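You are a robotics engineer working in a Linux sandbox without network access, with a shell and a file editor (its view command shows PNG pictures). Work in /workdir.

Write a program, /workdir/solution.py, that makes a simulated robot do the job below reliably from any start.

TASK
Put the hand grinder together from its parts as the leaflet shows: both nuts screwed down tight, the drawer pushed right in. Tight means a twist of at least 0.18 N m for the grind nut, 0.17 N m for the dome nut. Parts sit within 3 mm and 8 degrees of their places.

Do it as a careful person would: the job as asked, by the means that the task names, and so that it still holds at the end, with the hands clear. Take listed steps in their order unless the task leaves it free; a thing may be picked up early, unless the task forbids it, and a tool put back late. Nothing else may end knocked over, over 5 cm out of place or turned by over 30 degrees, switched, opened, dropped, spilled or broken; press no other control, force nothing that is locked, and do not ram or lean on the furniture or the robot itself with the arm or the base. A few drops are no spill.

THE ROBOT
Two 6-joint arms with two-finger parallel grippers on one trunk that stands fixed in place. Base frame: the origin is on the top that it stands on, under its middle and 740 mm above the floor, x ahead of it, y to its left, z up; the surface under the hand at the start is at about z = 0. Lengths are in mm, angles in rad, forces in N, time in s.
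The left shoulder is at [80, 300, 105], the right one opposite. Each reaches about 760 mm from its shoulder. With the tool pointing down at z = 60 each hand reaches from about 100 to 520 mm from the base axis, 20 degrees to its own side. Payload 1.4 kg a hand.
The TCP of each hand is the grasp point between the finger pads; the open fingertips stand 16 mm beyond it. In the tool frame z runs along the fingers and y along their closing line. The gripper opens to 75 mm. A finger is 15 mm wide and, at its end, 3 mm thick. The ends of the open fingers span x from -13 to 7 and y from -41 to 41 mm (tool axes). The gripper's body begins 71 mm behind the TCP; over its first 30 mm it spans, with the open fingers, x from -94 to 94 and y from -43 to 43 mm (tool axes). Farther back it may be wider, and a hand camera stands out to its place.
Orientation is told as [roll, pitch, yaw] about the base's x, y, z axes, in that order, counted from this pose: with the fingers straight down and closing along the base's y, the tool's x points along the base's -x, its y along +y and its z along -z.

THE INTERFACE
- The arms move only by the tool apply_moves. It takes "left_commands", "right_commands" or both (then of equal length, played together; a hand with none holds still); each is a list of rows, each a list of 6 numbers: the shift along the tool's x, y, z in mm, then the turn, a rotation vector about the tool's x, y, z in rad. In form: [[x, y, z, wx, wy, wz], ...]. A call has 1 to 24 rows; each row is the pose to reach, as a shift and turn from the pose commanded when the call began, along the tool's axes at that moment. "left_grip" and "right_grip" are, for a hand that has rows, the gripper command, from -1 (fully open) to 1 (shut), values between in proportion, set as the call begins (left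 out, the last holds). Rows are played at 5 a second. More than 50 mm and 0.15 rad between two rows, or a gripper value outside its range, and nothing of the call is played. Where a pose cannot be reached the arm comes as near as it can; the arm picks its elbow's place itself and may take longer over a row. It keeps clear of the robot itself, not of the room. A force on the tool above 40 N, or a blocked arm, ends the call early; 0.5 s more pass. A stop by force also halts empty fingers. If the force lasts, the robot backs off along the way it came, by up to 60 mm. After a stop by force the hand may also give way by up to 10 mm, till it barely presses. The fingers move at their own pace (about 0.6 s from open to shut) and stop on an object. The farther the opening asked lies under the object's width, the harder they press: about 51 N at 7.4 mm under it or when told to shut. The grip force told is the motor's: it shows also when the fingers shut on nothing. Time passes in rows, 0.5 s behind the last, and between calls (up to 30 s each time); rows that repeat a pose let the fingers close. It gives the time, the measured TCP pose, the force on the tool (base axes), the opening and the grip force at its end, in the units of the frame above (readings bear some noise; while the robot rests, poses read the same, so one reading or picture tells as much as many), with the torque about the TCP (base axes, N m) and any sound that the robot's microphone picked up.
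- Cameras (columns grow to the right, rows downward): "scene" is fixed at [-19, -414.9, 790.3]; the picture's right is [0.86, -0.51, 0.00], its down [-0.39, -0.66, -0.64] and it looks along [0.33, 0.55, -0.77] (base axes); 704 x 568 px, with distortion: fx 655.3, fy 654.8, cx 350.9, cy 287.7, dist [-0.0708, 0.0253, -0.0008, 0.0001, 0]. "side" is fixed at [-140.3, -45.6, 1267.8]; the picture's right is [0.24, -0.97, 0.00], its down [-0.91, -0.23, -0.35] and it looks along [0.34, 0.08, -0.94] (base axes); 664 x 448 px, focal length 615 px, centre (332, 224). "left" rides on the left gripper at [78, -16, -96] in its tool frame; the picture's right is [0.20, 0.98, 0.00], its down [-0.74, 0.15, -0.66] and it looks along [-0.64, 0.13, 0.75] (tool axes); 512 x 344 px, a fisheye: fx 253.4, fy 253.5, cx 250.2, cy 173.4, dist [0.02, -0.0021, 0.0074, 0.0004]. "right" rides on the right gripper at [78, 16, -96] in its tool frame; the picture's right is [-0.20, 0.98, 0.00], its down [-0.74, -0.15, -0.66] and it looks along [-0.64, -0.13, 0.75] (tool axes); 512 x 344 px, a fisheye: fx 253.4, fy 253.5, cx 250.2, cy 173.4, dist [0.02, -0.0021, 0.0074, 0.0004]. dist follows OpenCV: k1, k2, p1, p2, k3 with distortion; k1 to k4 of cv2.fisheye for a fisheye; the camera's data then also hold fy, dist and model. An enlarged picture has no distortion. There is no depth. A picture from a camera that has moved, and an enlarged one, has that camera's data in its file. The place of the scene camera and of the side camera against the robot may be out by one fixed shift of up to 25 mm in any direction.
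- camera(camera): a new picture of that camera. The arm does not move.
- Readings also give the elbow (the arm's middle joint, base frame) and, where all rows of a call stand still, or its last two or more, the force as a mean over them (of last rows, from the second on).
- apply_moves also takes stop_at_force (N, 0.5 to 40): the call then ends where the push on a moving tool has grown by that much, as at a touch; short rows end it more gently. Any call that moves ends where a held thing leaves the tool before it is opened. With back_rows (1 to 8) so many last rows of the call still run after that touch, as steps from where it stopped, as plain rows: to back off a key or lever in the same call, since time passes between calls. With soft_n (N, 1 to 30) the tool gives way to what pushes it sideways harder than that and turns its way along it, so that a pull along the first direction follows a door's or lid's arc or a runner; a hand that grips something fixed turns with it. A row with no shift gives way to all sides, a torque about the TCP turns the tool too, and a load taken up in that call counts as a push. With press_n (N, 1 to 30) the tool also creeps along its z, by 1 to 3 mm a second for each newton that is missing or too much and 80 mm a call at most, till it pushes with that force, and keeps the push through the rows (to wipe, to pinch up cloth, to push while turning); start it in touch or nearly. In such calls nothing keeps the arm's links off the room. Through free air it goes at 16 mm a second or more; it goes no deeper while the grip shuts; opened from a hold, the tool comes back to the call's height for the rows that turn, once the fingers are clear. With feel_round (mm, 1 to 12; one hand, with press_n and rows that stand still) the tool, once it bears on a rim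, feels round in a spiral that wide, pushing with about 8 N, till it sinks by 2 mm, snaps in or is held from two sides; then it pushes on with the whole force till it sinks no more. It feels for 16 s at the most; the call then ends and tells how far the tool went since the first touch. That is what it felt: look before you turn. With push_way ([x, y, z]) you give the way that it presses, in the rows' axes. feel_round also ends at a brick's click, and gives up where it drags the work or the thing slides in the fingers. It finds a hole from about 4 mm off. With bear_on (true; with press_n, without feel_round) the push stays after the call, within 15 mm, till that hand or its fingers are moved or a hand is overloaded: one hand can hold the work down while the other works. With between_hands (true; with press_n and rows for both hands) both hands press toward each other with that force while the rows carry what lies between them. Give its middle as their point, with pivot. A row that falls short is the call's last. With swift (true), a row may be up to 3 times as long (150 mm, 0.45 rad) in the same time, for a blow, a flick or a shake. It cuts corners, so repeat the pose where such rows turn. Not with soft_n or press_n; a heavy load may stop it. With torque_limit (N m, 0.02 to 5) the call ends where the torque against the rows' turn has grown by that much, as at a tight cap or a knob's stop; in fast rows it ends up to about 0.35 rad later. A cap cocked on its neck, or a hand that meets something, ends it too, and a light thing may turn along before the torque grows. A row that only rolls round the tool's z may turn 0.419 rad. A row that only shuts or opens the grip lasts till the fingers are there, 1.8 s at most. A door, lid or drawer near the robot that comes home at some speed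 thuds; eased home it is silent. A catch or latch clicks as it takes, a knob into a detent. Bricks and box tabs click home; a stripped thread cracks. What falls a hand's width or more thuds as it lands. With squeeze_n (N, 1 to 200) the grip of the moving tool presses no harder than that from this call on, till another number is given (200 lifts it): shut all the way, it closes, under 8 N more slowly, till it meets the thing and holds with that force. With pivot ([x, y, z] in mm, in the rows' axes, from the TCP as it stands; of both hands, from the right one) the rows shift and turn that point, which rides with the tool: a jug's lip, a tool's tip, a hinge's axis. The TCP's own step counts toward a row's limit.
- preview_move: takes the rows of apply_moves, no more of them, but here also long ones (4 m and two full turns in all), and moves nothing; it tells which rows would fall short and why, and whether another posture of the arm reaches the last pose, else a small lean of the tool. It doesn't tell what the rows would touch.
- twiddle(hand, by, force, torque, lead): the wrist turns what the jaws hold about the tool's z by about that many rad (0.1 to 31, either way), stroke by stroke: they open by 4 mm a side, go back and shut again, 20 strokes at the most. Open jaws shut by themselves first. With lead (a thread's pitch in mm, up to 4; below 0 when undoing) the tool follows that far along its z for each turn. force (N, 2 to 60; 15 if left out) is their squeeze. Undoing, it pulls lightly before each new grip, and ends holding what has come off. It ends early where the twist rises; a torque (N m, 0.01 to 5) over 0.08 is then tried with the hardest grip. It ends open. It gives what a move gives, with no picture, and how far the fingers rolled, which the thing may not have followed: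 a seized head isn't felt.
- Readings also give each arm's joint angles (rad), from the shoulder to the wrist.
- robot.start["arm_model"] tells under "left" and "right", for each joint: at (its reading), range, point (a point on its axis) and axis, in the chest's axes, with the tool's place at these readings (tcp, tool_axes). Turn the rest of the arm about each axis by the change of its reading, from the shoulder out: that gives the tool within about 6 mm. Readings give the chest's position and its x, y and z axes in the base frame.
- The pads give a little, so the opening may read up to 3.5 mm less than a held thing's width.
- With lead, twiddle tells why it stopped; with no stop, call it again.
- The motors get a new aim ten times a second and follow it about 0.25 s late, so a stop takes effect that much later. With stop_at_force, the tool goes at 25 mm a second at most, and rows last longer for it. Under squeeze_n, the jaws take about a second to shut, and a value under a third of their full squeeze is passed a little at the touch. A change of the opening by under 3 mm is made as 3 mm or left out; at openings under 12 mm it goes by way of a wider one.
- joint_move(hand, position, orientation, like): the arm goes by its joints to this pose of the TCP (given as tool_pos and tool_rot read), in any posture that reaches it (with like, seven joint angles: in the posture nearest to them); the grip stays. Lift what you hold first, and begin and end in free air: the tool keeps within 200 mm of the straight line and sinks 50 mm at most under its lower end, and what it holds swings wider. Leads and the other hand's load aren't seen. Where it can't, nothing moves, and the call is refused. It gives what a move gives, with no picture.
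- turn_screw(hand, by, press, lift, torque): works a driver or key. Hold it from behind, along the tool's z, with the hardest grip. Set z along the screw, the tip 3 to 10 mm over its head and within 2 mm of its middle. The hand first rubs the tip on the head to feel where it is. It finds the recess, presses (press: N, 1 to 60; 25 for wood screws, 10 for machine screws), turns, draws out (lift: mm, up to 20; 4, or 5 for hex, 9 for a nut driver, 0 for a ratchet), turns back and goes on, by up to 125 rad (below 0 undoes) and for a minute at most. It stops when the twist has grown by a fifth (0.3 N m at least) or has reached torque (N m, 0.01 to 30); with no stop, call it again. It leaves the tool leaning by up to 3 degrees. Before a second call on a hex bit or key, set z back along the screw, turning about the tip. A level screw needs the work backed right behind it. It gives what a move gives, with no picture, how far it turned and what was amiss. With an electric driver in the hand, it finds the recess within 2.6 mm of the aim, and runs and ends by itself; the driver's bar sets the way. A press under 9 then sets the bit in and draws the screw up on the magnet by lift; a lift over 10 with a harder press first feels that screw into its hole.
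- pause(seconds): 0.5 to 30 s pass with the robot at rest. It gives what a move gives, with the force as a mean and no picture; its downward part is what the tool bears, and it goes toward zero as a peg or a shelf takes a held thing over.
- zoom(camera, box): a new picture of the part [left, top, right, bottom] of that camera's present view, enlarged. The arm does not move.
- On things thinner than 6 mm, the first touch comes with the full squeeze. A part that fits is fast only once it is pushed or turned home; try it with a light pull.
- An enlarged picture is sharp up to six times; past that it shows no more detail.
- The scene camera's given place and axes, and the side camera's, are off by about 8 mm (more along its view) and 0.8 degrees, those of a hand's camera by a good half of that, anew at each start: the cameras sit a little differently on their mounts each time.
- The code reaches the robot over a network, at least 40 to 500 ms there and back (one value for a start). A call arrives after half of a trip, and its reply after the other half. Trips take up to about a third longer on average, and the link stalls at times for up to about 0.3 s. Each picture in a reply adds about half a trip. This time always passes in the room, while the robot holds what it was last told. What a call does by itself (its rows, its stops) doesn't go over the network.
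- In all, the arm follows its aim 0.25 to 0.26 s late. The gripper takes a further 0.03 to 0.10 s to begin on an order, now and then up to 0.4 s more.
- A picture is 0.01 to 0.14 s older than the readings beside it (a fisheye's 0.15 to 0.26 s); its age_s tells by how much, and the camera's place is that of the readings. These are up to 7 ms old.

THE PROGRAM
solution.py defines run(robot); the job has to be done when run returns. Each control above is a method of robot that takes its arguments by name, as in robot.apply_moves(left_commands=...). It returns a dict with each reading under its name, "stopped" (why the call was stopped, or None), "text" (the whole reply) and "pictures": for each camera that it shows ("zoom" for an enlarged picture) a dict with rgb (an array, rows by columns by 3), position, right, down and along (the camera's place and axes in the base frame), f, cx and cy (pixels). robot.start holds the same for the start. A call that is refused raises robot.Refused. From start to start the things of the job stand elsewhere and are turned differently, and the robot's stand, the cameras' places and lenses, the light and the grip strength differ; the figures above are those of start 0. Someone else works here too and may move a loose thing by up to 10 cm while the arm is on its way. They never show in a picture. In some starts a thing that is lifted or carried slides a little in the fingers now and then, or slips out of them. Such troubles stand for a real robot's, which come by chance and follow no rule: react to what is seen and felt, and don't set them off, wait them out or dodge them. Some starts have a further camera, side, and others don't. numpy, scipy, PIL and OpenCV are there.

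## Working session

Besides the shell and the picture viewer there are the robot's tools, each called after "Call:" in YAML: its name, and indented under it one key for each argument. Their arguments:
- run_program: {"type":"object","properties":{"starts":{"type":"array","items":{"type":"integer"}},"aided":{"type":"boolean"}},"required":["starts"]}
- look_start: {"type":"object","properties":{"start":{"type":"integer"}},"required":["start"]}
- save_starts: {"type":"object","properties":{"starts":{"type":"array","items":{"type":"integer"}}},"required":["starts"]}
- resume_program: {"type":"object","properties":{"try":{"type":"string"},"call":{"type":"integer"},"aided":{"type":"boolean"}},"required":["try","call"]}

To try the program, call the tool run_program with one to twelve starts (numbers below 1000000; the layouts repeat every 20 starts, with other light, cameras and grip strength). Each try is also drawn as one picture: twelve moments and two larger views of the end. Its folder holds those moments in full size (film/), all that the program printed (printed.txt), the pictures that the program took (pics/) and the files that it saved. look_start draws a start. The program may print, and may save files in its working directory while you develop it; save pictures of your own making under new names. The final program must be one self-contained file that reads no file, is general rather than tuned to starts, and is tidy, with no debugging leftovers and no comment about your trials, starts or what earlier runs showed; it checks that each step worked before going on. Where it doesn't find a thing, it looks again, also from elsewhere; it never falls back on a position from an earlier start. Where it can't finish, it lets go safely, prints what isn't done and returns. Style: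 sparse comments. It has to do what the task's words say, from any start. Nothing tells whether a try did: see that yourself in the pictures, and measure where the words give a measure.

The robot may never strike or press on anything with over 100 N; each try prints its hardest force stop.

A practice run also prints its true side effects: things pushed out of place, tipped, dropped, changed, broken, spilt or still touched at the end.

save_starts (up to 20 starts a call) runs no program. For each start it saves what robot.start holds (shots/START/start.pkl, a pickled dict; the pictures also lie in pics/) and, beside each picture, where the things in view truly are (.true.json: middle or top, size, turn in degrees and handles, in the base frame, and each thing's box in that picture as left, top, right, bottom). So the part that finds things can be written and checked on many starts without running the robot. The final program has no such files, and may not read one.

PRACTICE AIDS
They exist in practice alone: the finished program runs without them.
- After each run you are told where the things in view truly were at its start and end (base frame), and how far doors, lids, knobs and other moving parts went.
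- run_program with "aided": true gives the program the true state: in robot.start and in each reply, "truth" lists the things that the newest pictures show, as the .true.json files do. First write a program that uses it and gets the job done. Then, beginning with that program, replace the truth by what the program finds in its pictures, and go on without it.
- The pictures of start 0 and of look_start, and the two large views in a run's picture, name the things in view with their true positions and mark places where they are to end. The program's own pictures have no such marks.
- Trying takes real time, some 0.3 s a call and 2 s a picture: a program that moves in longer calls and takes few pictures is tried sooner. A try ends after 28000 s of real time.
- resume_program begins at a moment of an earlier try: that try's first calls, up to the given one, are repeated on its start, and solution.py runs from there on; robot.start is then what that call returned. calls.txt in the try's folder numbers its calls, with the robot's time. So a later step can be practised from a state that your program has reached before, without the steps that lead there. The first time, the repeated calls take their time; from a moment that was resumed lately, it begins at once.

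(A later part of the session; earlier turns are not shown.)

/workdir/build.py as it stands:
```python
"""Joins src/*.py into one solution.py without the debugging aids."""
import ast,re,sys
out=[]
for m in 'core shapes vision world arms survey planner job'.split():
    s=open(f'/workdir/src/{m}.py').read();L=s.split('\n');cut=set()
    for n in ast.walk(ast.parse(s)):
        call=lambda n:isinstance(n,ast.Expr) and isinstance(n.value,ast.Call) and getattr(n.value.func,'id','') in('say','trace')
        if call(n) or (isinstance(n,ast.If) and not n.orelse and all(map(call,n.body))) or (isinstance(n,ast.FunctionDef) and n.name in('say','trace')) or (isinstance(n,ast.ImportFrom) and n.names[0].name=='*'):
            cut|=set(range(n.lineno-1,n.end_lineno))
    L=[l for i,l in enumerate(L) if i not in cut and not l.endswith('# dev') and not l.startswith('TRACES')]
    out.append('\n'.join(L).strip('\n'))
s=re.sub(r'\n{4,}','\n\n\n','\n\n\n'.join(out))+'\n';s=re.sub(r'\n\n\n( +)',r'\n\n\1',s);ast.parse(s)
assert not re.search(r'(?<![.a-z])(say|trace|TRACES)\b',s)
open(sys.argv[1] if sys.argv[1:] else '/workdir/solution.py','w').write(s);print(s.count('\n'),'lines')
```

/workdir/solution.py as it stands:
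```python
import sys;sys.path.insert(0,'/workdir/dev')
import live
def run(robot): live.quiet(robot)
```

Call:
run_program:
  starts: [126,127,128,129,130,132,133,134,122,143,145,136]

```text
start 126: the program ran to its end; ended at 754 s after 401 calls; force stops 0; side effects: none; picture: runs/058_start126/film.png
truly, at the start (base frame, mm): hand grinder body middle [391.0, 33.0, 93.0], turned 87.0 degrees; cone burr middle [268.0, 24.0, 21.0], turned -110.0 degrees; ring burr middle [205.0, 146.0, 20.0], turned 13.0 degrees; copper hopper middle [276.0, -91.0, 36.0], turned 97.0 degrees; lock ring middle [163.0, 11.0, 5.0], turned -88.0 degrees; hand grinder crank middle [270.0, 203.0, 28.0], turned 100.0 degrees; hand grinder drawer middle [425.0, -136.0, 31.0], turned 35.0 degrees; grind nut middle [192.0, -37.0, 15.0], turned 141.0 degrees; dome nut middle [239.0, -174.0, 20.0], turned -166.0 degrees; green staff t-shirt middle [324.0, 455.0, 40.0], its own corners (two of the hem, then the upper outer ends) [[401.0, 355.0, 2.0], [204.0, 456.0, 2.0], [212.0, 440.0, 19.0], [377.0, 463.0, 1.0]], the middle of its top edge [246.0, 501.0, 11.0], 14% lying open; grinder parts board middle [318.0, -3.0, 5.0], turned -83.0 degrees; grinder leaflet middle [591.0, -15.0, 133.0], turned -82.0 degrees; label printer cover middle [758.0, 471.0, 246.0], turned to -0.0 degrees (shut 0.0, open 100.0); coffee filter bag middle [786.0, 134.0, 168.0], turned 108.0 degrees
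truly, at the end (base frame, mm): hand grinder body middle [405.0, 33.0, 93.0], turned -37.0 degrees; cone burr middle [402.0, 30.0, 85.0], turned -69.0 degrees; ring burr middle [402.0, 30.0, 84.0], turned 13.0 degrees; copper hopper middle [402.0, 30.0, 108.0], turned 145.0 degrees; lock ring middle [163.0, 11.0, 5.0], turned -88.0 degrees; hand grinder crank middle [260.0, 136.0, 28.0], turned 109.0 degrees; hand grinder drawer middle [425.0, -136.0, 31.0], turned 35.0 degrees; grind nut middle [403.0, 30.0, 140.0], turned 0.0 degrees; dome nut middle [239.0, -174.0, 20.0], turned -166.0 degrees; green staff t-shirt middle [324.0, 455.0, 40.0], its own corners (two of the hem, then the upper outer ends) [[401.0, 355.0, 2.0], [204.0, 456.0, 2.0], [212.0, 440.0, 19.0], [377.0, 463.0, 1.0]], the middle of its top edge [246.0, 501.0, 11.0], 14% lying open; grinder parts board middle [318.0, -3.0, 5.0], turned -83.0 degrees
truly, parts that move: label printer cover turns from 0 (shut) to 100 (open) degrees: -0 at the start, -0 to -0 on the way, -0 at the end
Trying again: the cone burr was not gripped
Stopped, as it did not work in several tries. Not done: the grind nut

start 127: the program ran to its end; ended at 1177 s after 594 calls; force stops 0; side effects: none; picture: runs/058_start127/film.png
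truly, at the start (base frame, mm): hand grinder body middle [434.0, 13.0, 93.0], turned -108.0 degrees; cone burr middle [222.0, -36.0, 21.0], turned 148.0 degrees; ring burr middle [244.0, 275.0, 20.0], turned 109.0 degrees; copper hopper middle [388.0, 239.0, 36.0], turned 36.0 degrees; lock ring middle [234.0, 116.0, 15.0], turned -109.0 degrees; hand grinder crank middle [250.0, 32.0, 28.0], turned -31.0 degrees; hand grinder drawer middle [406.0, -119.0, 31.0], turned -96.0 degrees; grind nut middle [283.0, -53.0, 15.0], turned 54.0 degrees; dome nut middle [200.0, -144.0, 20.0], turned 128.0 degrees; green staff t-shirt middle [472.0, 498.0, 40.0], its own corners (two of the hem, then the upper outer ends) [[525.0, 384.0, 2.0], [354.0, 526.0, 2.0], [358.0, 508.0, 19.0], [524.0, 494.0, 1.0]], the middle of its top edge [405.0, 560.0, 11.0], 14% lying open; grinder parts board middle [353.0, 52.0, 5.0], turned -96.0 degrees; grinder leaflet middle [632.0, 21.0, 133.0], turned -97.0 degrees
truly, at the end (base frame, mm): hand grinder body middle [435.0, 13.0, 93.0], turned -108.0 degrees; cone burr middle [432.0, 14.0, 85.0], turned 128.0 degrees; ring burr middle [432.0, 15.0, 84.0], turned 147.0 degrees; copper hopper middle [431.0, 14.0, 108.0], turned 74.0 degrees; lock ring middle [432.0, 15.0, 149.0], turned -136.0 degrees; hand grinder crank middle [418.0, -25.0, 172.0], turned -109.0 degrees; hand grinder drawer middle [410.0, 21.0, 45.0], turned -108.0 degrees; grind nut middle [432.0, 14.0, 139.0], turned 92.0 degrees; dome nut middle [432.0, 14.0, 176.0], turned 166.0 degrees; grinder parts board middle [353.0, 52.0, 5.0], turned -96.0 degrees
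Trying again: a part slipped out of the left hand
Done: the crank checked again

start 128: the program ran to its end; ended at 1291 s after 645 calls; force stops 0; side effects: none; picture: runs/058_start128/film.png
truly, at the start (base frame, mm): hand grinder body middle [395.0, 67.0, 93.0], turned -94.0 degrees; cone burr middle [385.0, 269.0, 21.0], turned 103.0 degrees; ring burr middle [257.0, 97.0, 20.0], turned -3.0 degrees; copper hopper middle [267.0, 308.0, 36.0], turned 125.0 degrees; lock ring middle [253.0, 3.0, 15.0], turned 11.0 degrees; hand grinder crank middle [428.0, 163.0, 28.0], turned -9.0 degrees; hand grinder drawer middle [397.0, -124.0, 31.0], turned 18.0 degrees; grind nut middle [192.0, -7.0, 5.0], turned 104.0 degrees; dome nut middle [189.0, -139.0, 14.0], turned -97.0 degrees; green staff t-shirt middle [434.0, 511.0, 40.0], its own corners (two of the hem, then the upper outer ends) [[493.0, 400.0, 2.0], [315.0, 533.0, 2.0], [320.0, 516.0, 19.0], [487.0, 510.0, 1.0]], the middle of its top edge [364.0, 570.0, 11.0], 14% lying open; grinder parts board middle [357.0, 70.0, 5.0], turned -94.0 degrees; grinder leaflet middle [622.0, 32.0, 133.0], turned -93.0 degrees
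truly, at the end (base frame, mm): hand grinder body middle [396.0, 67.0, 93.0], turned -94.0 degrees; cone burr middle [392.0, 68.0, 85.0], turned 106.0 degrees; ring burr middle [392.0, 68.0, 84.0], turned 4.0 degrees; copper hopper middle [392.0, 68.0, 108.0], turned 88.0 degrees; lock ring middle [392.0, 68.0, 149.0], turned 33.0 degrees; hand grinder crank middle [388.0, 26.0, 172.0], turned -97.0 degrees; hand grinder drawer middle [370.0, 69.0, 45.0], turned -94.0 degrees; grind nut middle [392.0, 68.0, 139.0], turned 41.0 degrees; dome nut middle [392.0, 68.0, 176.0], turned -4.0 degrees; grinder parts board middle [357.0, 70.0, 5.0], turned -94.0 degrees
Trying again: the cone burr is not where it was
Trying again: a part slipped out of the left hand
Trying again: a part slipped out of the right hand
Done: the crank checked again

start 129: the simulator could not run this start; take another

start 130: the program ran to its end; ended at 1301 s after 600 calls; force stops 0; side effects: none; picture: runs/058_start130/film.png
truly, at the start (base frame, mm): hand grinder body middle [387.0, 105.0, 93.0], turned 135.0 degrees; cone burr middle [367.0, 426.0, 11.0], turned 27.0 degrees; ring burr middle [288.0, 293.0, 15.0], turned -76.0 degrees; copper hopper middle [536.0, 198.0, 36.0], turned -16.0 degrees; lock ring middle [320.0, 216.0, 15.0], turned -107.0 degrees; hand grinder crank middle [212.0, 117.0, 28.0], turned 129.0 degrees; hand grinder drawer middle [298.0, -31.0, 31.0], turned 61.0 degrees; grind nut middle [273.0, 189.0, 15.0], turned -179.0 degrees; dome nut middle [182.0, 8.0, 20.0], turned 127.0 degrees; grinder parts board middle [376.0, 154.0, 5.0], turned -130.0 degrees; grinder leaflet middle [493.0, -128.0, 133.0], turned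 -132.0 degrees; green staff t-shirt middle [724.0, 449.0, 40.0], its own corners (two of the hem, then the upper outer ends) [[702.0, 325.0, 2.0], [644.0, 539.0, 2.0], [637.0, 522.0, 19.0], [765.0, 416.0, 1.0]], the middle of its top edge [705.0, 538.0, 11.0], 14% lying open
truly, at the end (base frame, mm): hand grinder body middle [396.0, 100.0, 93.0], turned -135.0 degrees; cone burr middle [393.0, 103.0, 85.0], turned -82.0 degrees; ring burr middle [393.0, 103.0, 84.0], turned -179.0 degrees; copper hopper middle [394.0, 103.0, 108.0], turned 47.0 degrees; lock ring middle [394.0, 103.0, 149.0], turned -133.0 degrees; hand grinder crank middle [364.0, 73.0, 172.0], turned -135.0 degrees; hand grinder drawer middle [378.0, 119.0, 45.0], turned -135.0 degrees; grind nut middle [394.0, 103.0, 139.0], turned 159.0 degrees; dome nut middle [394.0, 103.0, 176.0], turned 168.0 degrees; grinder leaflet middle [493.0, -128.0, 133.0], turned -132.0 degrees; grinder parts board middle [376.0, 154.0, 5.0], turned -130.0 degrees
Done: the crank checked again

start 132: the program ran to its end; ended at 1107 s after 573 calls; force stops 0; side effects: none; picture: runs/058_start132/film.png
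truly, at the start (base frame, mm): hand grinder body middle [382.0, 20.0, 93.0], turned 170.0 degrees; cone burr middle [219.0, 159.0, 21.0], turned -94.0 degrees; ring burr middle [299.0, 255.0, 20.0], turned 123.0 degrees; copper hopper middle [388.0, 168.0, 36.0], turned -94.0 degrees; lock ring middle [259.0, 4.0, 15.0], turned 51.0 degrees; hand grinder crank middle [192.0, -158.0, 28.0], turned -6.0 degrees; hand grinder drawer middle [378.0, -151.0, 31.0], turned -139.0 degrees; grind nut middle [242.0, -83.0, 15.0], turned -24.0 degrees; dome nut middle [246.0, -206.0, 20.0], turned -94.0 degrees; green staff t-shirt middle [411.0, 442.0, 40.0], its own corners (two of the hem, then the upper outer ends) [[475.0, 334.0, 2.0], [292.0, 459.0, 2.0], [298.0, 442.0, 19.0], [464.0, 444.0, 1.0]], the middle of its top edge [339.0, 499.0, 11.0], 14% lying open; grinder leaflet middle [603.0, 92.0, 133.0], turned -91.0 degrees; grinder parts board middle [326.0, 12.0, 5.0], turned -94.0 degrees
truly, at the end (base frame, mm): hand grinder body middle [382.0, 20.0, 93.0], turned 169.0 degrees; cone burr middle [383.0, 24.0, 85.0], turned -103.0 degrees; ring burr middle [383.0, 23.0, 84.0], turned 84.0 degrees; copper hopper middle [383.0, 23.0, 108.0], turned -9.0 degrees; lock ring middle [383.0, 23.0, 149.0], turned 39.0 degrees; hand grinder crank middle [342.0, 32.0, 172.0], turned 168.0 degrees; hand grinder drawer middle [388.0, 45.0, 45.0], turned 169.0 degrees; grind nut middle [383.0, 23.0, 139.0], turned -9.0 degrees; dome nut middle [383.0, 23.0, 176.0], turned -53.0 degrees; green staff t-shirt middle [411.0, 442.0, 40.0], its own corners (two of the hem, then the upper outer ends) [[475.0, 334.0, 2.0], [292.0, 459.0, 2.0], [298.0, 442.0, 19.0], [464.0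, 444.0, 1.0]], the middle of its top edge [339.0, 499.0, 11.0], 14% lying open; grinder parts board middle [326.0, 12.0, 5.0], turned -94.0 degrees
Trying again: the hopper does not show between the fingers
Trying again: the hopper is not where it was
Done: the crank checked again

start 133: the program ran to its end; ended at 1252 s after 549 calls; force stops 0; side effects: none; picture: runs/058_start133/film.png
truly, at the start (base frame, mm): hand grinder body middle [383.0, 98.0, 93.0], turned -15.0 degrees; cone burr middle [366.0, 323.0, 21.0], turned 59.0 degrees; ring burr middle [284.0, 252.0, 20.0], turned 19.0 degrees; copper hopper middle [380.0, 237.0, 36.0], turned -91.0 degrees; lock ring middle [166.0, -123.0, 5.0], turned 8.0 degrees; hand grinder crank middle [181.0, -8.0, 28.0], turned -161.0 degrees; hand grinder drawer middle [397.0, -124.0, 31.0], turned -167.0 degrees; grind nut middle [275.0, 28.0, 15.0], turned 92.0 degrees; dome nut middle [240.0, -160.0, 20.0], turned -119.0 degrees; green staff t-shirt middle [392.0, 519.0, 40.0], its own corners (two of the hem, then the upper outer ends) [[455.0, 410.0, 2.0], [273.0, 537.0, 2.0], [278.0, 520.0, 19.0], [445.0, 520.0, 1.0]], the middle of its top edge [320.0, 576.0, 11.0], 14% lying open; grinder parts board middle [326.0, 78.0, 5.0], turned -91.0 degrees; grinder leaflet middle [590.0, 11.0, 133.0], turned -93.0 degrees; label roll middle [811.0, 372.0, 189.0], turned 89.0 degrees; coffee filter bag middle [806.0, 139.0, 168.0], turned 100.0 degrees
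truly, at the end (base frame, mm): hand grinder body middle [383.0, 98.0, 93.0], turned -15.0 degrees; cone burr middle [382.0, 95.0, 85.0], turned 63.0 degrees; ring burr middle [381.0, 95.0, 84.0], turned 32.0 degrees; copper hopper middle [381.0, 94.0, 108.0], turned -13.0 degrees; lock ring middle [381.0, 95.0, 149.0], turned 21.0 degrees; hand grinder crank middle [422.0, 83.0, 172.0], turned -16.0 degrees; hand grinder drawer middle [376.0, 72.0, 45.0], turned -16.0 degrees; grind nut middle [382.0, 94.0, 139.0], turned 73.0 degrees; dome nut middle [382.0, 94.0, 176.0], turned -74.0 degrees; grinder parts board middle [327.0, 78.0, 5.0], turned -91.0 degrees
Done: the crank checked again

start 134: the program ran to its end; ended at 1078 s after 556 calls; force stops 0; side effects: none; picture: runs/058_start134/film.png
truly, at the start (base frame, mm): hand grinder body middle [419.0, 69.0, 93.0], turned -83.0 degrees; cone burr middle [324.0, 96.0, 21.0], turned 161.0 degrees; ring burr middle [152.0, 163.0, 15.0], turned -110.0 degrees; copper hopper middle [345.0, 196.0, 36.0], turned -79.0 degrees; lock ring middle [240.0, 70.0, 15.0], turned -63.0 degrees; hand grinder crank middle [308.0, -172.0, 28.0], turned -84.0 degrees; hand grinder drawer middle [401.0, -138.0, 31.0], turned -102.0 degrees; grind nut middle [208.0, -59.0, 15.0], turned -28.0 degrees; dome nut middle [219.0, -225.0, 20.0], turned 53.0 degrees; green staff t-shirt middle [341.0, 445.0, 40.0], its own corners (two of the hem, then the upper outer ends) [[416.0, 344.0, 2.0], [221.0, 448.0, 2.0], [228.0, 432.0, 19.0], [393.0, 452.0, 1.0]], the middle of its top edge [263.0, 492.0, 11.0], 14% lying open; grinder parts board middle [327.0, -12.0, 5.0], turned -84.0 degrees; grinder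 leaflet middle [600.0, -5.0, 133.0], turned -84.0 degrees; label printer cover middle [775.0, 454.0, 246.0], turned to -0.0 degrees (shut 0.0, open 100.0); coffee filter bag middle [797.0, 117.0, 168.0], turned 107.0 degrees
truly, at the end (base frame, mm): hand grinder body middle [420.0, 69.0, 93.0], turned -83.0 degrees; cone burr middle [417.0, 68.0, 85.0], turned 131.0 degrees; ring burr middle [416.0, 68.0, 84.0], turned 162.0 degrees; copper hopper middle [416.0, 69.0, 108.0], turned -82.0 degrees; lock ring middle [416.0, 69.0, 149.0], turned -50.0 degrees; hand grinder crank middle [422.0, 27.0, 172.0], turned -83.0 degrees; hand grinder drawer middle [394.0, 66.0, 45.0], turned -83.0 degrees; grind nut middle [416.0, 69.0, 139.0], turned -9.0 degrees; dome nut middle [416.0, 69.0, 176.0], turned 64.0 degrees; green staff t-shirt middle [341.0, 445.0, 40.0], its own corners (two of the hem, then the upper outer ends) [[416.0, 344.0, 2.0], [221.0, 448.0, 2.0], [228.0, 432.0, 19.0], [393.0, 452.0, 1.0]], the middle of its top edge [263.0, 492.0, 11.0], 14% lying open; grinder parts board middle [328.0, -12.0, 5.0], turned -84.0 degrees
truly, parts that move: label printer cover turns from 0 (shut) to 100 (open) degrees: -0 at the start, -0 to -0 on the way, -0 at the end
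Done: the crank checked again

start 122: the program ran to its end; ended at 1164 s after 585 calls; force stops 0; side effects: none; picture: runs/058_start122/film.png
truly, at the start (base frame, mm): hand grinder body middle [368.0, -41.0, 93.0], turned -91.0 degrees; cone burr middle [304.0, 135.0, 21.0], turned -152.0 degrees; ring burr middle [309.0, 223.0, 16.0], turned 144.0 degrees; copper hopper middle [415.0, 89.0, 36.0], turned -96.0 degrees; lock ring middle [176.0, 16.0, 5.0], turned 162.0 degrees; hand grinder crank middle [225.0, -17.0, 28.0], turned 75.0 degrees; hand grinder drawer middle [412.0, -229.0, 31.0], turned 142.0 degrees; grind nut middle [182.0, -130.0, 12.0], turned 71.0 degrees; dome nut middle [278.0, -275.0, 20.0], turned 28.0 degrees; green staff t-shirt middle [399.0, 412.0, 40.0], its own corners (two of the hem, then the upper outer ends) [[461.0, 303.0, 2.0], [280.0, 430.0, 2.0], [285.0, 413.0, 19.0], [452.0, 413.0, 1.0]], the middle of its top edge [327.0, 470.0, 11.0], 14% lying open; grinder parts board middle [330.0, -40.0, 5.0], turned -91.0 degrees; grinder leaflet middle [602.0, -63.0, 133.0], turned -92.0 degrees; label roll middle [817.0, 264.0, 189.0], turned 89.0 degrees
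truly, at the end (base frame, mm): hand grinder body middle [368.0, -41.0, 93.0], turned -91.0 degrees; cone burr middle [365.0, -41.0, 85.0], turned -173.0 degrees; ring burr middle [365.0, -41.0, 84.0], turned 51.0 degrees; copper hopper middle [364.0, -41.0, 108.0], turned -90.0 degrees; lock ring middle [365.0, -40.0, 149.0], turned -73.0 degrees; hand grinder crank middle [364.0, -83.0, 172.0], turned -92.0 degrees; hand grinder drawer middle [342.0, -41.0, 45.0], turned -91.0 degrees; grind nut middle [365.0, -41.0, 139.0], turned -36.0 degrees; dome nut middle [365.0, -41.0, 176.0], turned 2.0 degrees; green staff t-shirt middle [399.0, 412.0, 40.0], its own corners (two of the hem, then the upper outer ends) [[461.0, 303.0, 2.0], [280.0, 430.0, 2.0], [285.0, 413.0, 19.0], [452.0, 413.0, 1.0]], the middle of its top edge [327.0, 469.0, 11.0], 14% lying open; grinder parts board middle [330.0, -40.0, 5.0], turned -91.0 degrees
Trying again: the dome nut does not show between the fingers
Trying again: the dome nut is not where it was
Done: the crank checked again

start 143: the program ran to its end; ended at 1236 s after 604 calls; force stops 0; side effects: none; picture: runs/058_start143/film.png
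truly, at the start (base frame, mm): hand grinder body middle [384.0, 58.0, 93.0], turned 163.0 degrees; cone burr middle [147.0, 273.0, 16.0], turned 70.0 degrees; ring burr middle [188.0, 8.0, 20.0], turned 110.0 degrees; copper hopper middle [380.0, 239.0, 36.0], turned -138.0 degrees; lock ring middle [246.0, 110.0, 15.0], turned -115.0 degrees; hand grinder crank middle [303.0, -110.0, 28.0], turned -84.0 degrees; hand grinder drawer middle [409.0, -108.0, 31.0], turned -84.0 degrees; grind nut middle [123.0, 4.0, 5.0], turned -39.0 degrees; dome nut middle [147.0, -175.0, 11.0], turned -119.0 degrees; green staff t-shirt middle [333.0, 533.0, 40.0], its own corners (two of the hem, then the upper outer ends) [[410.0, 434.0, 2.0], [213.0, 535.0, 2.0], [220.0, 519.0, 19.0], [385.0, 541.0, 1.0]], the middle of its top edge [254.0, 580.0, 11.0], 14% lying open; grinder leaflet middle [588.0, 114.0, 133.0], turned -87.0 degrees; grinder parts board middle [323.0, 50.0, 5.0], turned -84.0 degrees; label roll middle [767.0, 443.0, 189.0], turned 96.0 degrees; coffee filter bag middle [793.0, 211.0, 168.0], turned 108.0 degrees
truly, at the end (base frame, mm): hand grinder body middle [384.0, 58.0, 93.0], turned 163.0 degrees; cone burr middle [385.0, 61.0, 85.0], turned -31.0 degrees; ring burr middle [385.0, 61.0, 84.0], turned 96.0 degrees; copper hopper middle [385.0, 62.0, 108.0], turned 165.0 degrees; lock ring middle [386.0, 61.0, 149.0], turned -99.0 degrees; hand grinder crank middle [345.0, 73.0, 172.0], turned 163.0 degrees; hand grinder drawer middle [392.0, 83.0, 45.0], turned 163.0 degrees; grind nut middle [385.0, 61.0, 139.0], turned 96.0 degrees; dome nut middle [385.0, 61.0, 176.0], turned -102.0 degrees; grinder parts board middle [323.0, 50.0, 5.0],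 turned -85.0 degrees; grinder leaflet middle [588.0, 114.0, 133.0], turned -87.0 degrees
Done: the crank checked again

start 145: the program ran to its end; ended at 1221 s after 551 calls; force stops 0; side effects: none; picture: runs/058_start145/film.png
truly, at the start (base frame, mm): hand grinder body middle [384.0, 21.0, 93.0], turned -85.0 degrees; cone burr middle [331.0, 252.0, 21.0], turned -78.0 degrees; ring burr middle [249.0, 7.0, 20.0], turned 43.0 degrees; copper hopper middle [424.0, 227.0, 36.0], turned -85.0 degrees; lock ring middle [311.0, 120.0, 15.0], turned 36.0 degrees; hand grinder crank middle [313.0, -190.0, 28.0], turned 81.0 degrees; hand grinder drawer middle [431.0, -141.0, 31.0], turned -85.0 degrees; grind nut middle [255.0, -92.0, 15.0], turned -85.0 degrees; dome nut middle [228.0, -182.0, 20.0], turned 118.0 degrees; green staff t-shirt middle [349.0, 478.0, 40.0], its own corners (two of the hem, then the upper outer ends) [[426.0, 378.0, 2.0], [228.0, 478.0, 2.0], [236.0, 462.0, 19.0], [401.0, 486.0, 1.0]], the middle of its top edge [270.0, 524.0, 11.0], 14% lying open; grinder parts board middle [346.0, 17.0, 5.0], turned -85.0 degrees; grinder leaflet middle [623.0, 18.0, 133.0], turned -83.0 degrees
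truly, at the end (base frame, mm): hand grinder body middle [384.0, 20.0, 93.0], turned -85.0 degrees; cone burr middle [381.0, 20.0, 85.0], turned -102.0 degrees; ring burr middle [380.0, 19.0, 84.0], turned 33.0 degrees; copper hopper middle [380.0, 20.0, 108.0], turned -83.0 degrees; lock ring middle [380.0, 21.0, 149.0], turned 43.0 degrees; hand grinder crank middle [386.0, -22.0, 172.0], turned -84.0 degrees; hand grinder drawer middle [358.0, 18.0, 45.0], turned -85.0 degrees; grind nut middle [381.0, 20.0, 139.0], turned -77.0 degrees; dome nut middle [381.0, 20.0, 176.0], turned 134.0 degrees; green staff t-shirt middle [349.0, 478.0, 40.0], its own corners (two of the hem, then the upper outer ends) [[426.0, 378.0, 2.0], [228.0, 478.0, 2.0], [236.0, 462.0, 19.0], [401.0, 486.0, 1.0]], the middle of its top edge [270.0, 524.0, 11.0], 14% lying open
Done: the crank checked again

start 136: the program ran to its end; ended at 1612 s after 1153 calls; force stops 0; side effects: none; picture: runs/058_start136/film.png
truly, at the start (base frame, mm): hand grinder body middle [370.0, 90.0, 93.0], turned -88.0 degrees; cone burr middle [328.0, 187.0, 21.0], turned 23.0 degrees; ring burr middle [398.0, 222.0, 20.0], turned -168.0 degrees; copper hopper middle [249.0, 110.0, 36.0], turned -94.0 degrees; lock ring middle [216.0, 34.0, 15.0], turned 133.0 degrees; hand grinder crank middle [234.0, 255.0, 28.0], turned 5.0 degrees; hand grinder drawer middle [394.0, -60.0, 31.0], turned 2.0 degrees; grind nut middle [280.0, -4.0, 15.0], turned 158.0 degrees; dome nut middle [183.0, -124.0, 14.0], turned 91.0 degrees; grinder parts board middle [332.0, 89.0, 5.0], turned -88.0 degrees; green staff t-shirt middle [414.0, 535.0, 40.0], its own corners (two of the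 hem, then the upper outer ends) [[477.0, 426.0, 2.0], [296.0, 554.0, 2.0], [301.0, 537.0, 19.0], [467.0, 536.0, 1.0]], the middle of its top edge [343.0, 592.0, 11.0], 14% lying open; grinder leaflet middle [613.0, 76.0, 133.0], turned -92.0 degrees; label roll middle [832.0, 385.0, 189.0], turned 88.0 degrees
truly, at the end (base frame, mm): hand grinder body middle [371.0, 90.0, 93.0], turned -88.0 degrees; cone burr middle [367.0, 89.0, 85.0], turned 68.0 degrees; ring burr middle [367.0, 89.0, 84.0], turned -157.0 degrees; copper hopper middle [367.0, 90.0, 108.0], turned -86.0 degrees; hand grinder crank middle [370.0, 46.0, 168.0], turned -86.0 degrees; hand grinder drawer middle [394.0, -60.0, 31.0], turned 2.0 degrees; grind nut middle [367.0, 89.0, 139.0], turned -177.0 degrees; dome nut middle [386.0, 89.0, 106.0], turned -124.0 degrees; grinder parts board middle [332.0, 89.0, 5.0], turned -88.0 degrees
Trying again: the crank is not where it was
Trying again: the dome nut was not found
Stopped, as it did not work in several tries. Not done: the dome nut r
```

```bash
cd /workdir; python3 build.py; python3 dev/lint.py | tail -5; dev/lg 058_start126 5 | cut -c1-220 | head -70
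```

```text
1993 lines
unused globals set()
unused attrs set()
unknown attrs {'WANDER'}
longest [137, 139, 140, 144, 148] double blanks in class 0
#### step 5 screw ('grind nut',) call 218 cpu 125
arc left 0.7 [0.53 -1.87]
body right <b69>
height <b61 h71 g68> 6.97 6.71
stroke 0 False True 6.71 turned 2.4 w 28.0 27.6
stroke 1 False True 6.23 turned 2.4 w 28.0 28.0
stroke 2 False True 5.75 turned 2.41 w 28.0 28.0
stroke 3 False True 5.27 turned 2.41 w 28.0 28.0
stroke 4 False True 4.79 turned 2.4 w 28.0 27.6
stroke 5 False True 4.31 turned 2.4 w 28.0 28.0
height <b30 h73!30 g62> 3.84 4.11
stroke 6 False True 4.11 turned 2.4 w 28.0 28.0
stroke 7 False True 3.63 turned 2.4 w 27.6 27.6
seat grind nut ['ri', 'le', 'sc', 'si'] <b66 b54 b67!28 b75!20 g58 g60 g00 g66 g66 g60 g55 g00> [3.13 0.24 1.7 0.] 0.51
arc left 0.7 [0.53 -1.87]
body right <b69>
height <b47 h69!18 g66> 3.13 3.06
stopped: stopped in row 2 (left hand): the held thing left the tool; the commanded pose is now the measured one
seat grind nut ['ri', 'le', 'sc', 'si'] <b69 b72 b84 b73!17 g63 g59 g00 g66 g66 g59 g58 g00> [3.34 0.11 1.37 0.] 0.5
arc left 0.7 [0.53 -1.87]
body right <b68>
height <b53 h68 g67> 3.34 3.17
stroke 0 False True 3.17 turned 2.41 w 28.0 28.0
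seat grind nut ['ri', 'le', 'si'] <b66 b68 b00 b77 g62 g60 g66 g66 g57 g60> [2.97 0.08 1.71 0.] 0.5
arc left 0.7 [0.53 -1.87]
body right <b69>
height <b58 h69 g65> 2.97 2.76
stopped: stopped in row 5 (left hand): the held thing left the tool; the commanded pose is now the measured one
stroke 0 False False 2.76 turned 0.6 w 26.0 10.0
seat grind nut ['ri', 'le', 'si'] <b68 b68 b00 b75 g63 g60 g65 g65 g58 g60> [2.74 0.04 1.18 0.] 0.49
arc left 0.7 [0.53 -1.87]
body right <b69>
height <b55 h70 g66> 2.74 2.59
stopped: stopped in row 5 (left hand): the held thing left the tool; the commanded pose is now the measured one
seat grind nut ['ri', 'le', 'si'] <b67 b71 b00 b76 g54 g60 g67 g67 g61 g57> [2.76 0.14 1.67 0.] 0.49
arc left 0.7 [0.53 -1.87]
body right <b69>
height <b59 h68 g67> 2.76 2.6
stroke 0 False True 2.6 turned 2.4 w 28.0 28.0
seat grind nut ['ri', 'le', 'si'] <b67 b67 b00 b75 g58 g60 g66 g66 g60 g58> [2.26 0.03 1.75 0.] 0.49
arc left 0.7 [0.53 -1.87]
body right <b69>
height <b56 h68 g65> 2.26 2.14
stopped: stopped in row 4 (left hand): the held thing left the tool; the commanded pose is now the measured one
seat grind nut ['ri', 'le', 'si'] <b68 b70 b00 b78 g61 g62 g64 g64 g61 g54> [2.22 0.15 1.39 0.] 0.49
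arc left 0.7 [0.53 -1.87]
body right <b69>
height <b57 h69 g63> 2.22 2.0
stroke 0 False True 2.0 turned 2.4 w 28.0 28.0
stroke 1 False True 1.52 turned 2.4 w 27.6 27.6
seat grind nut ['ri', 'le', 'si'] <b67 b70 b00 b78!16 g61 g65 g67 g67 g63 g53> [1.28 0.19 1.51 0.] 0.49
arc left 0.7 [0.53 -1.87]
body right <b68>
height <b58 h69 g65> 1.28 1.11
stopped: stopped in row 7 (left hand): the held thing left the tool; the commanded pose is now the measured one
stroke 0 False False 1.11 turned 0.75 w 25.6 4.8
seat grind nut ['ri', 'le', 'si'] <b64 b70 b00 b76 g59 g63 g66 g66 g62 g56> [1.09 0.05 1.94 0.] 0.49
arc left 0.7 [0.53 -1.87]
body right <b68>
height <b58 h73 g60> 1.09 0.86
stroke 0 False True 0.86 turned 2.4 w 28.0 28.0
stopped: stopped in row 5 (left hand): the held thing left the tool; the commanded pose is now the measured one
stroke 1 False False 0.38 turned 0.48 w 25.6 4.8
seat grind nut ['ri', 'le', 'si'] <b67 b67 b00 b76 g63 g62 g66 g66 g59 g62> [0.52 0.1 1.97 0.] 0.48
Stopped, as it did not work in several tries. Not done: the grind nut tightened; the lock ring fitted; room made for the crank; the crank fitted; the dome nut fitted; the
```

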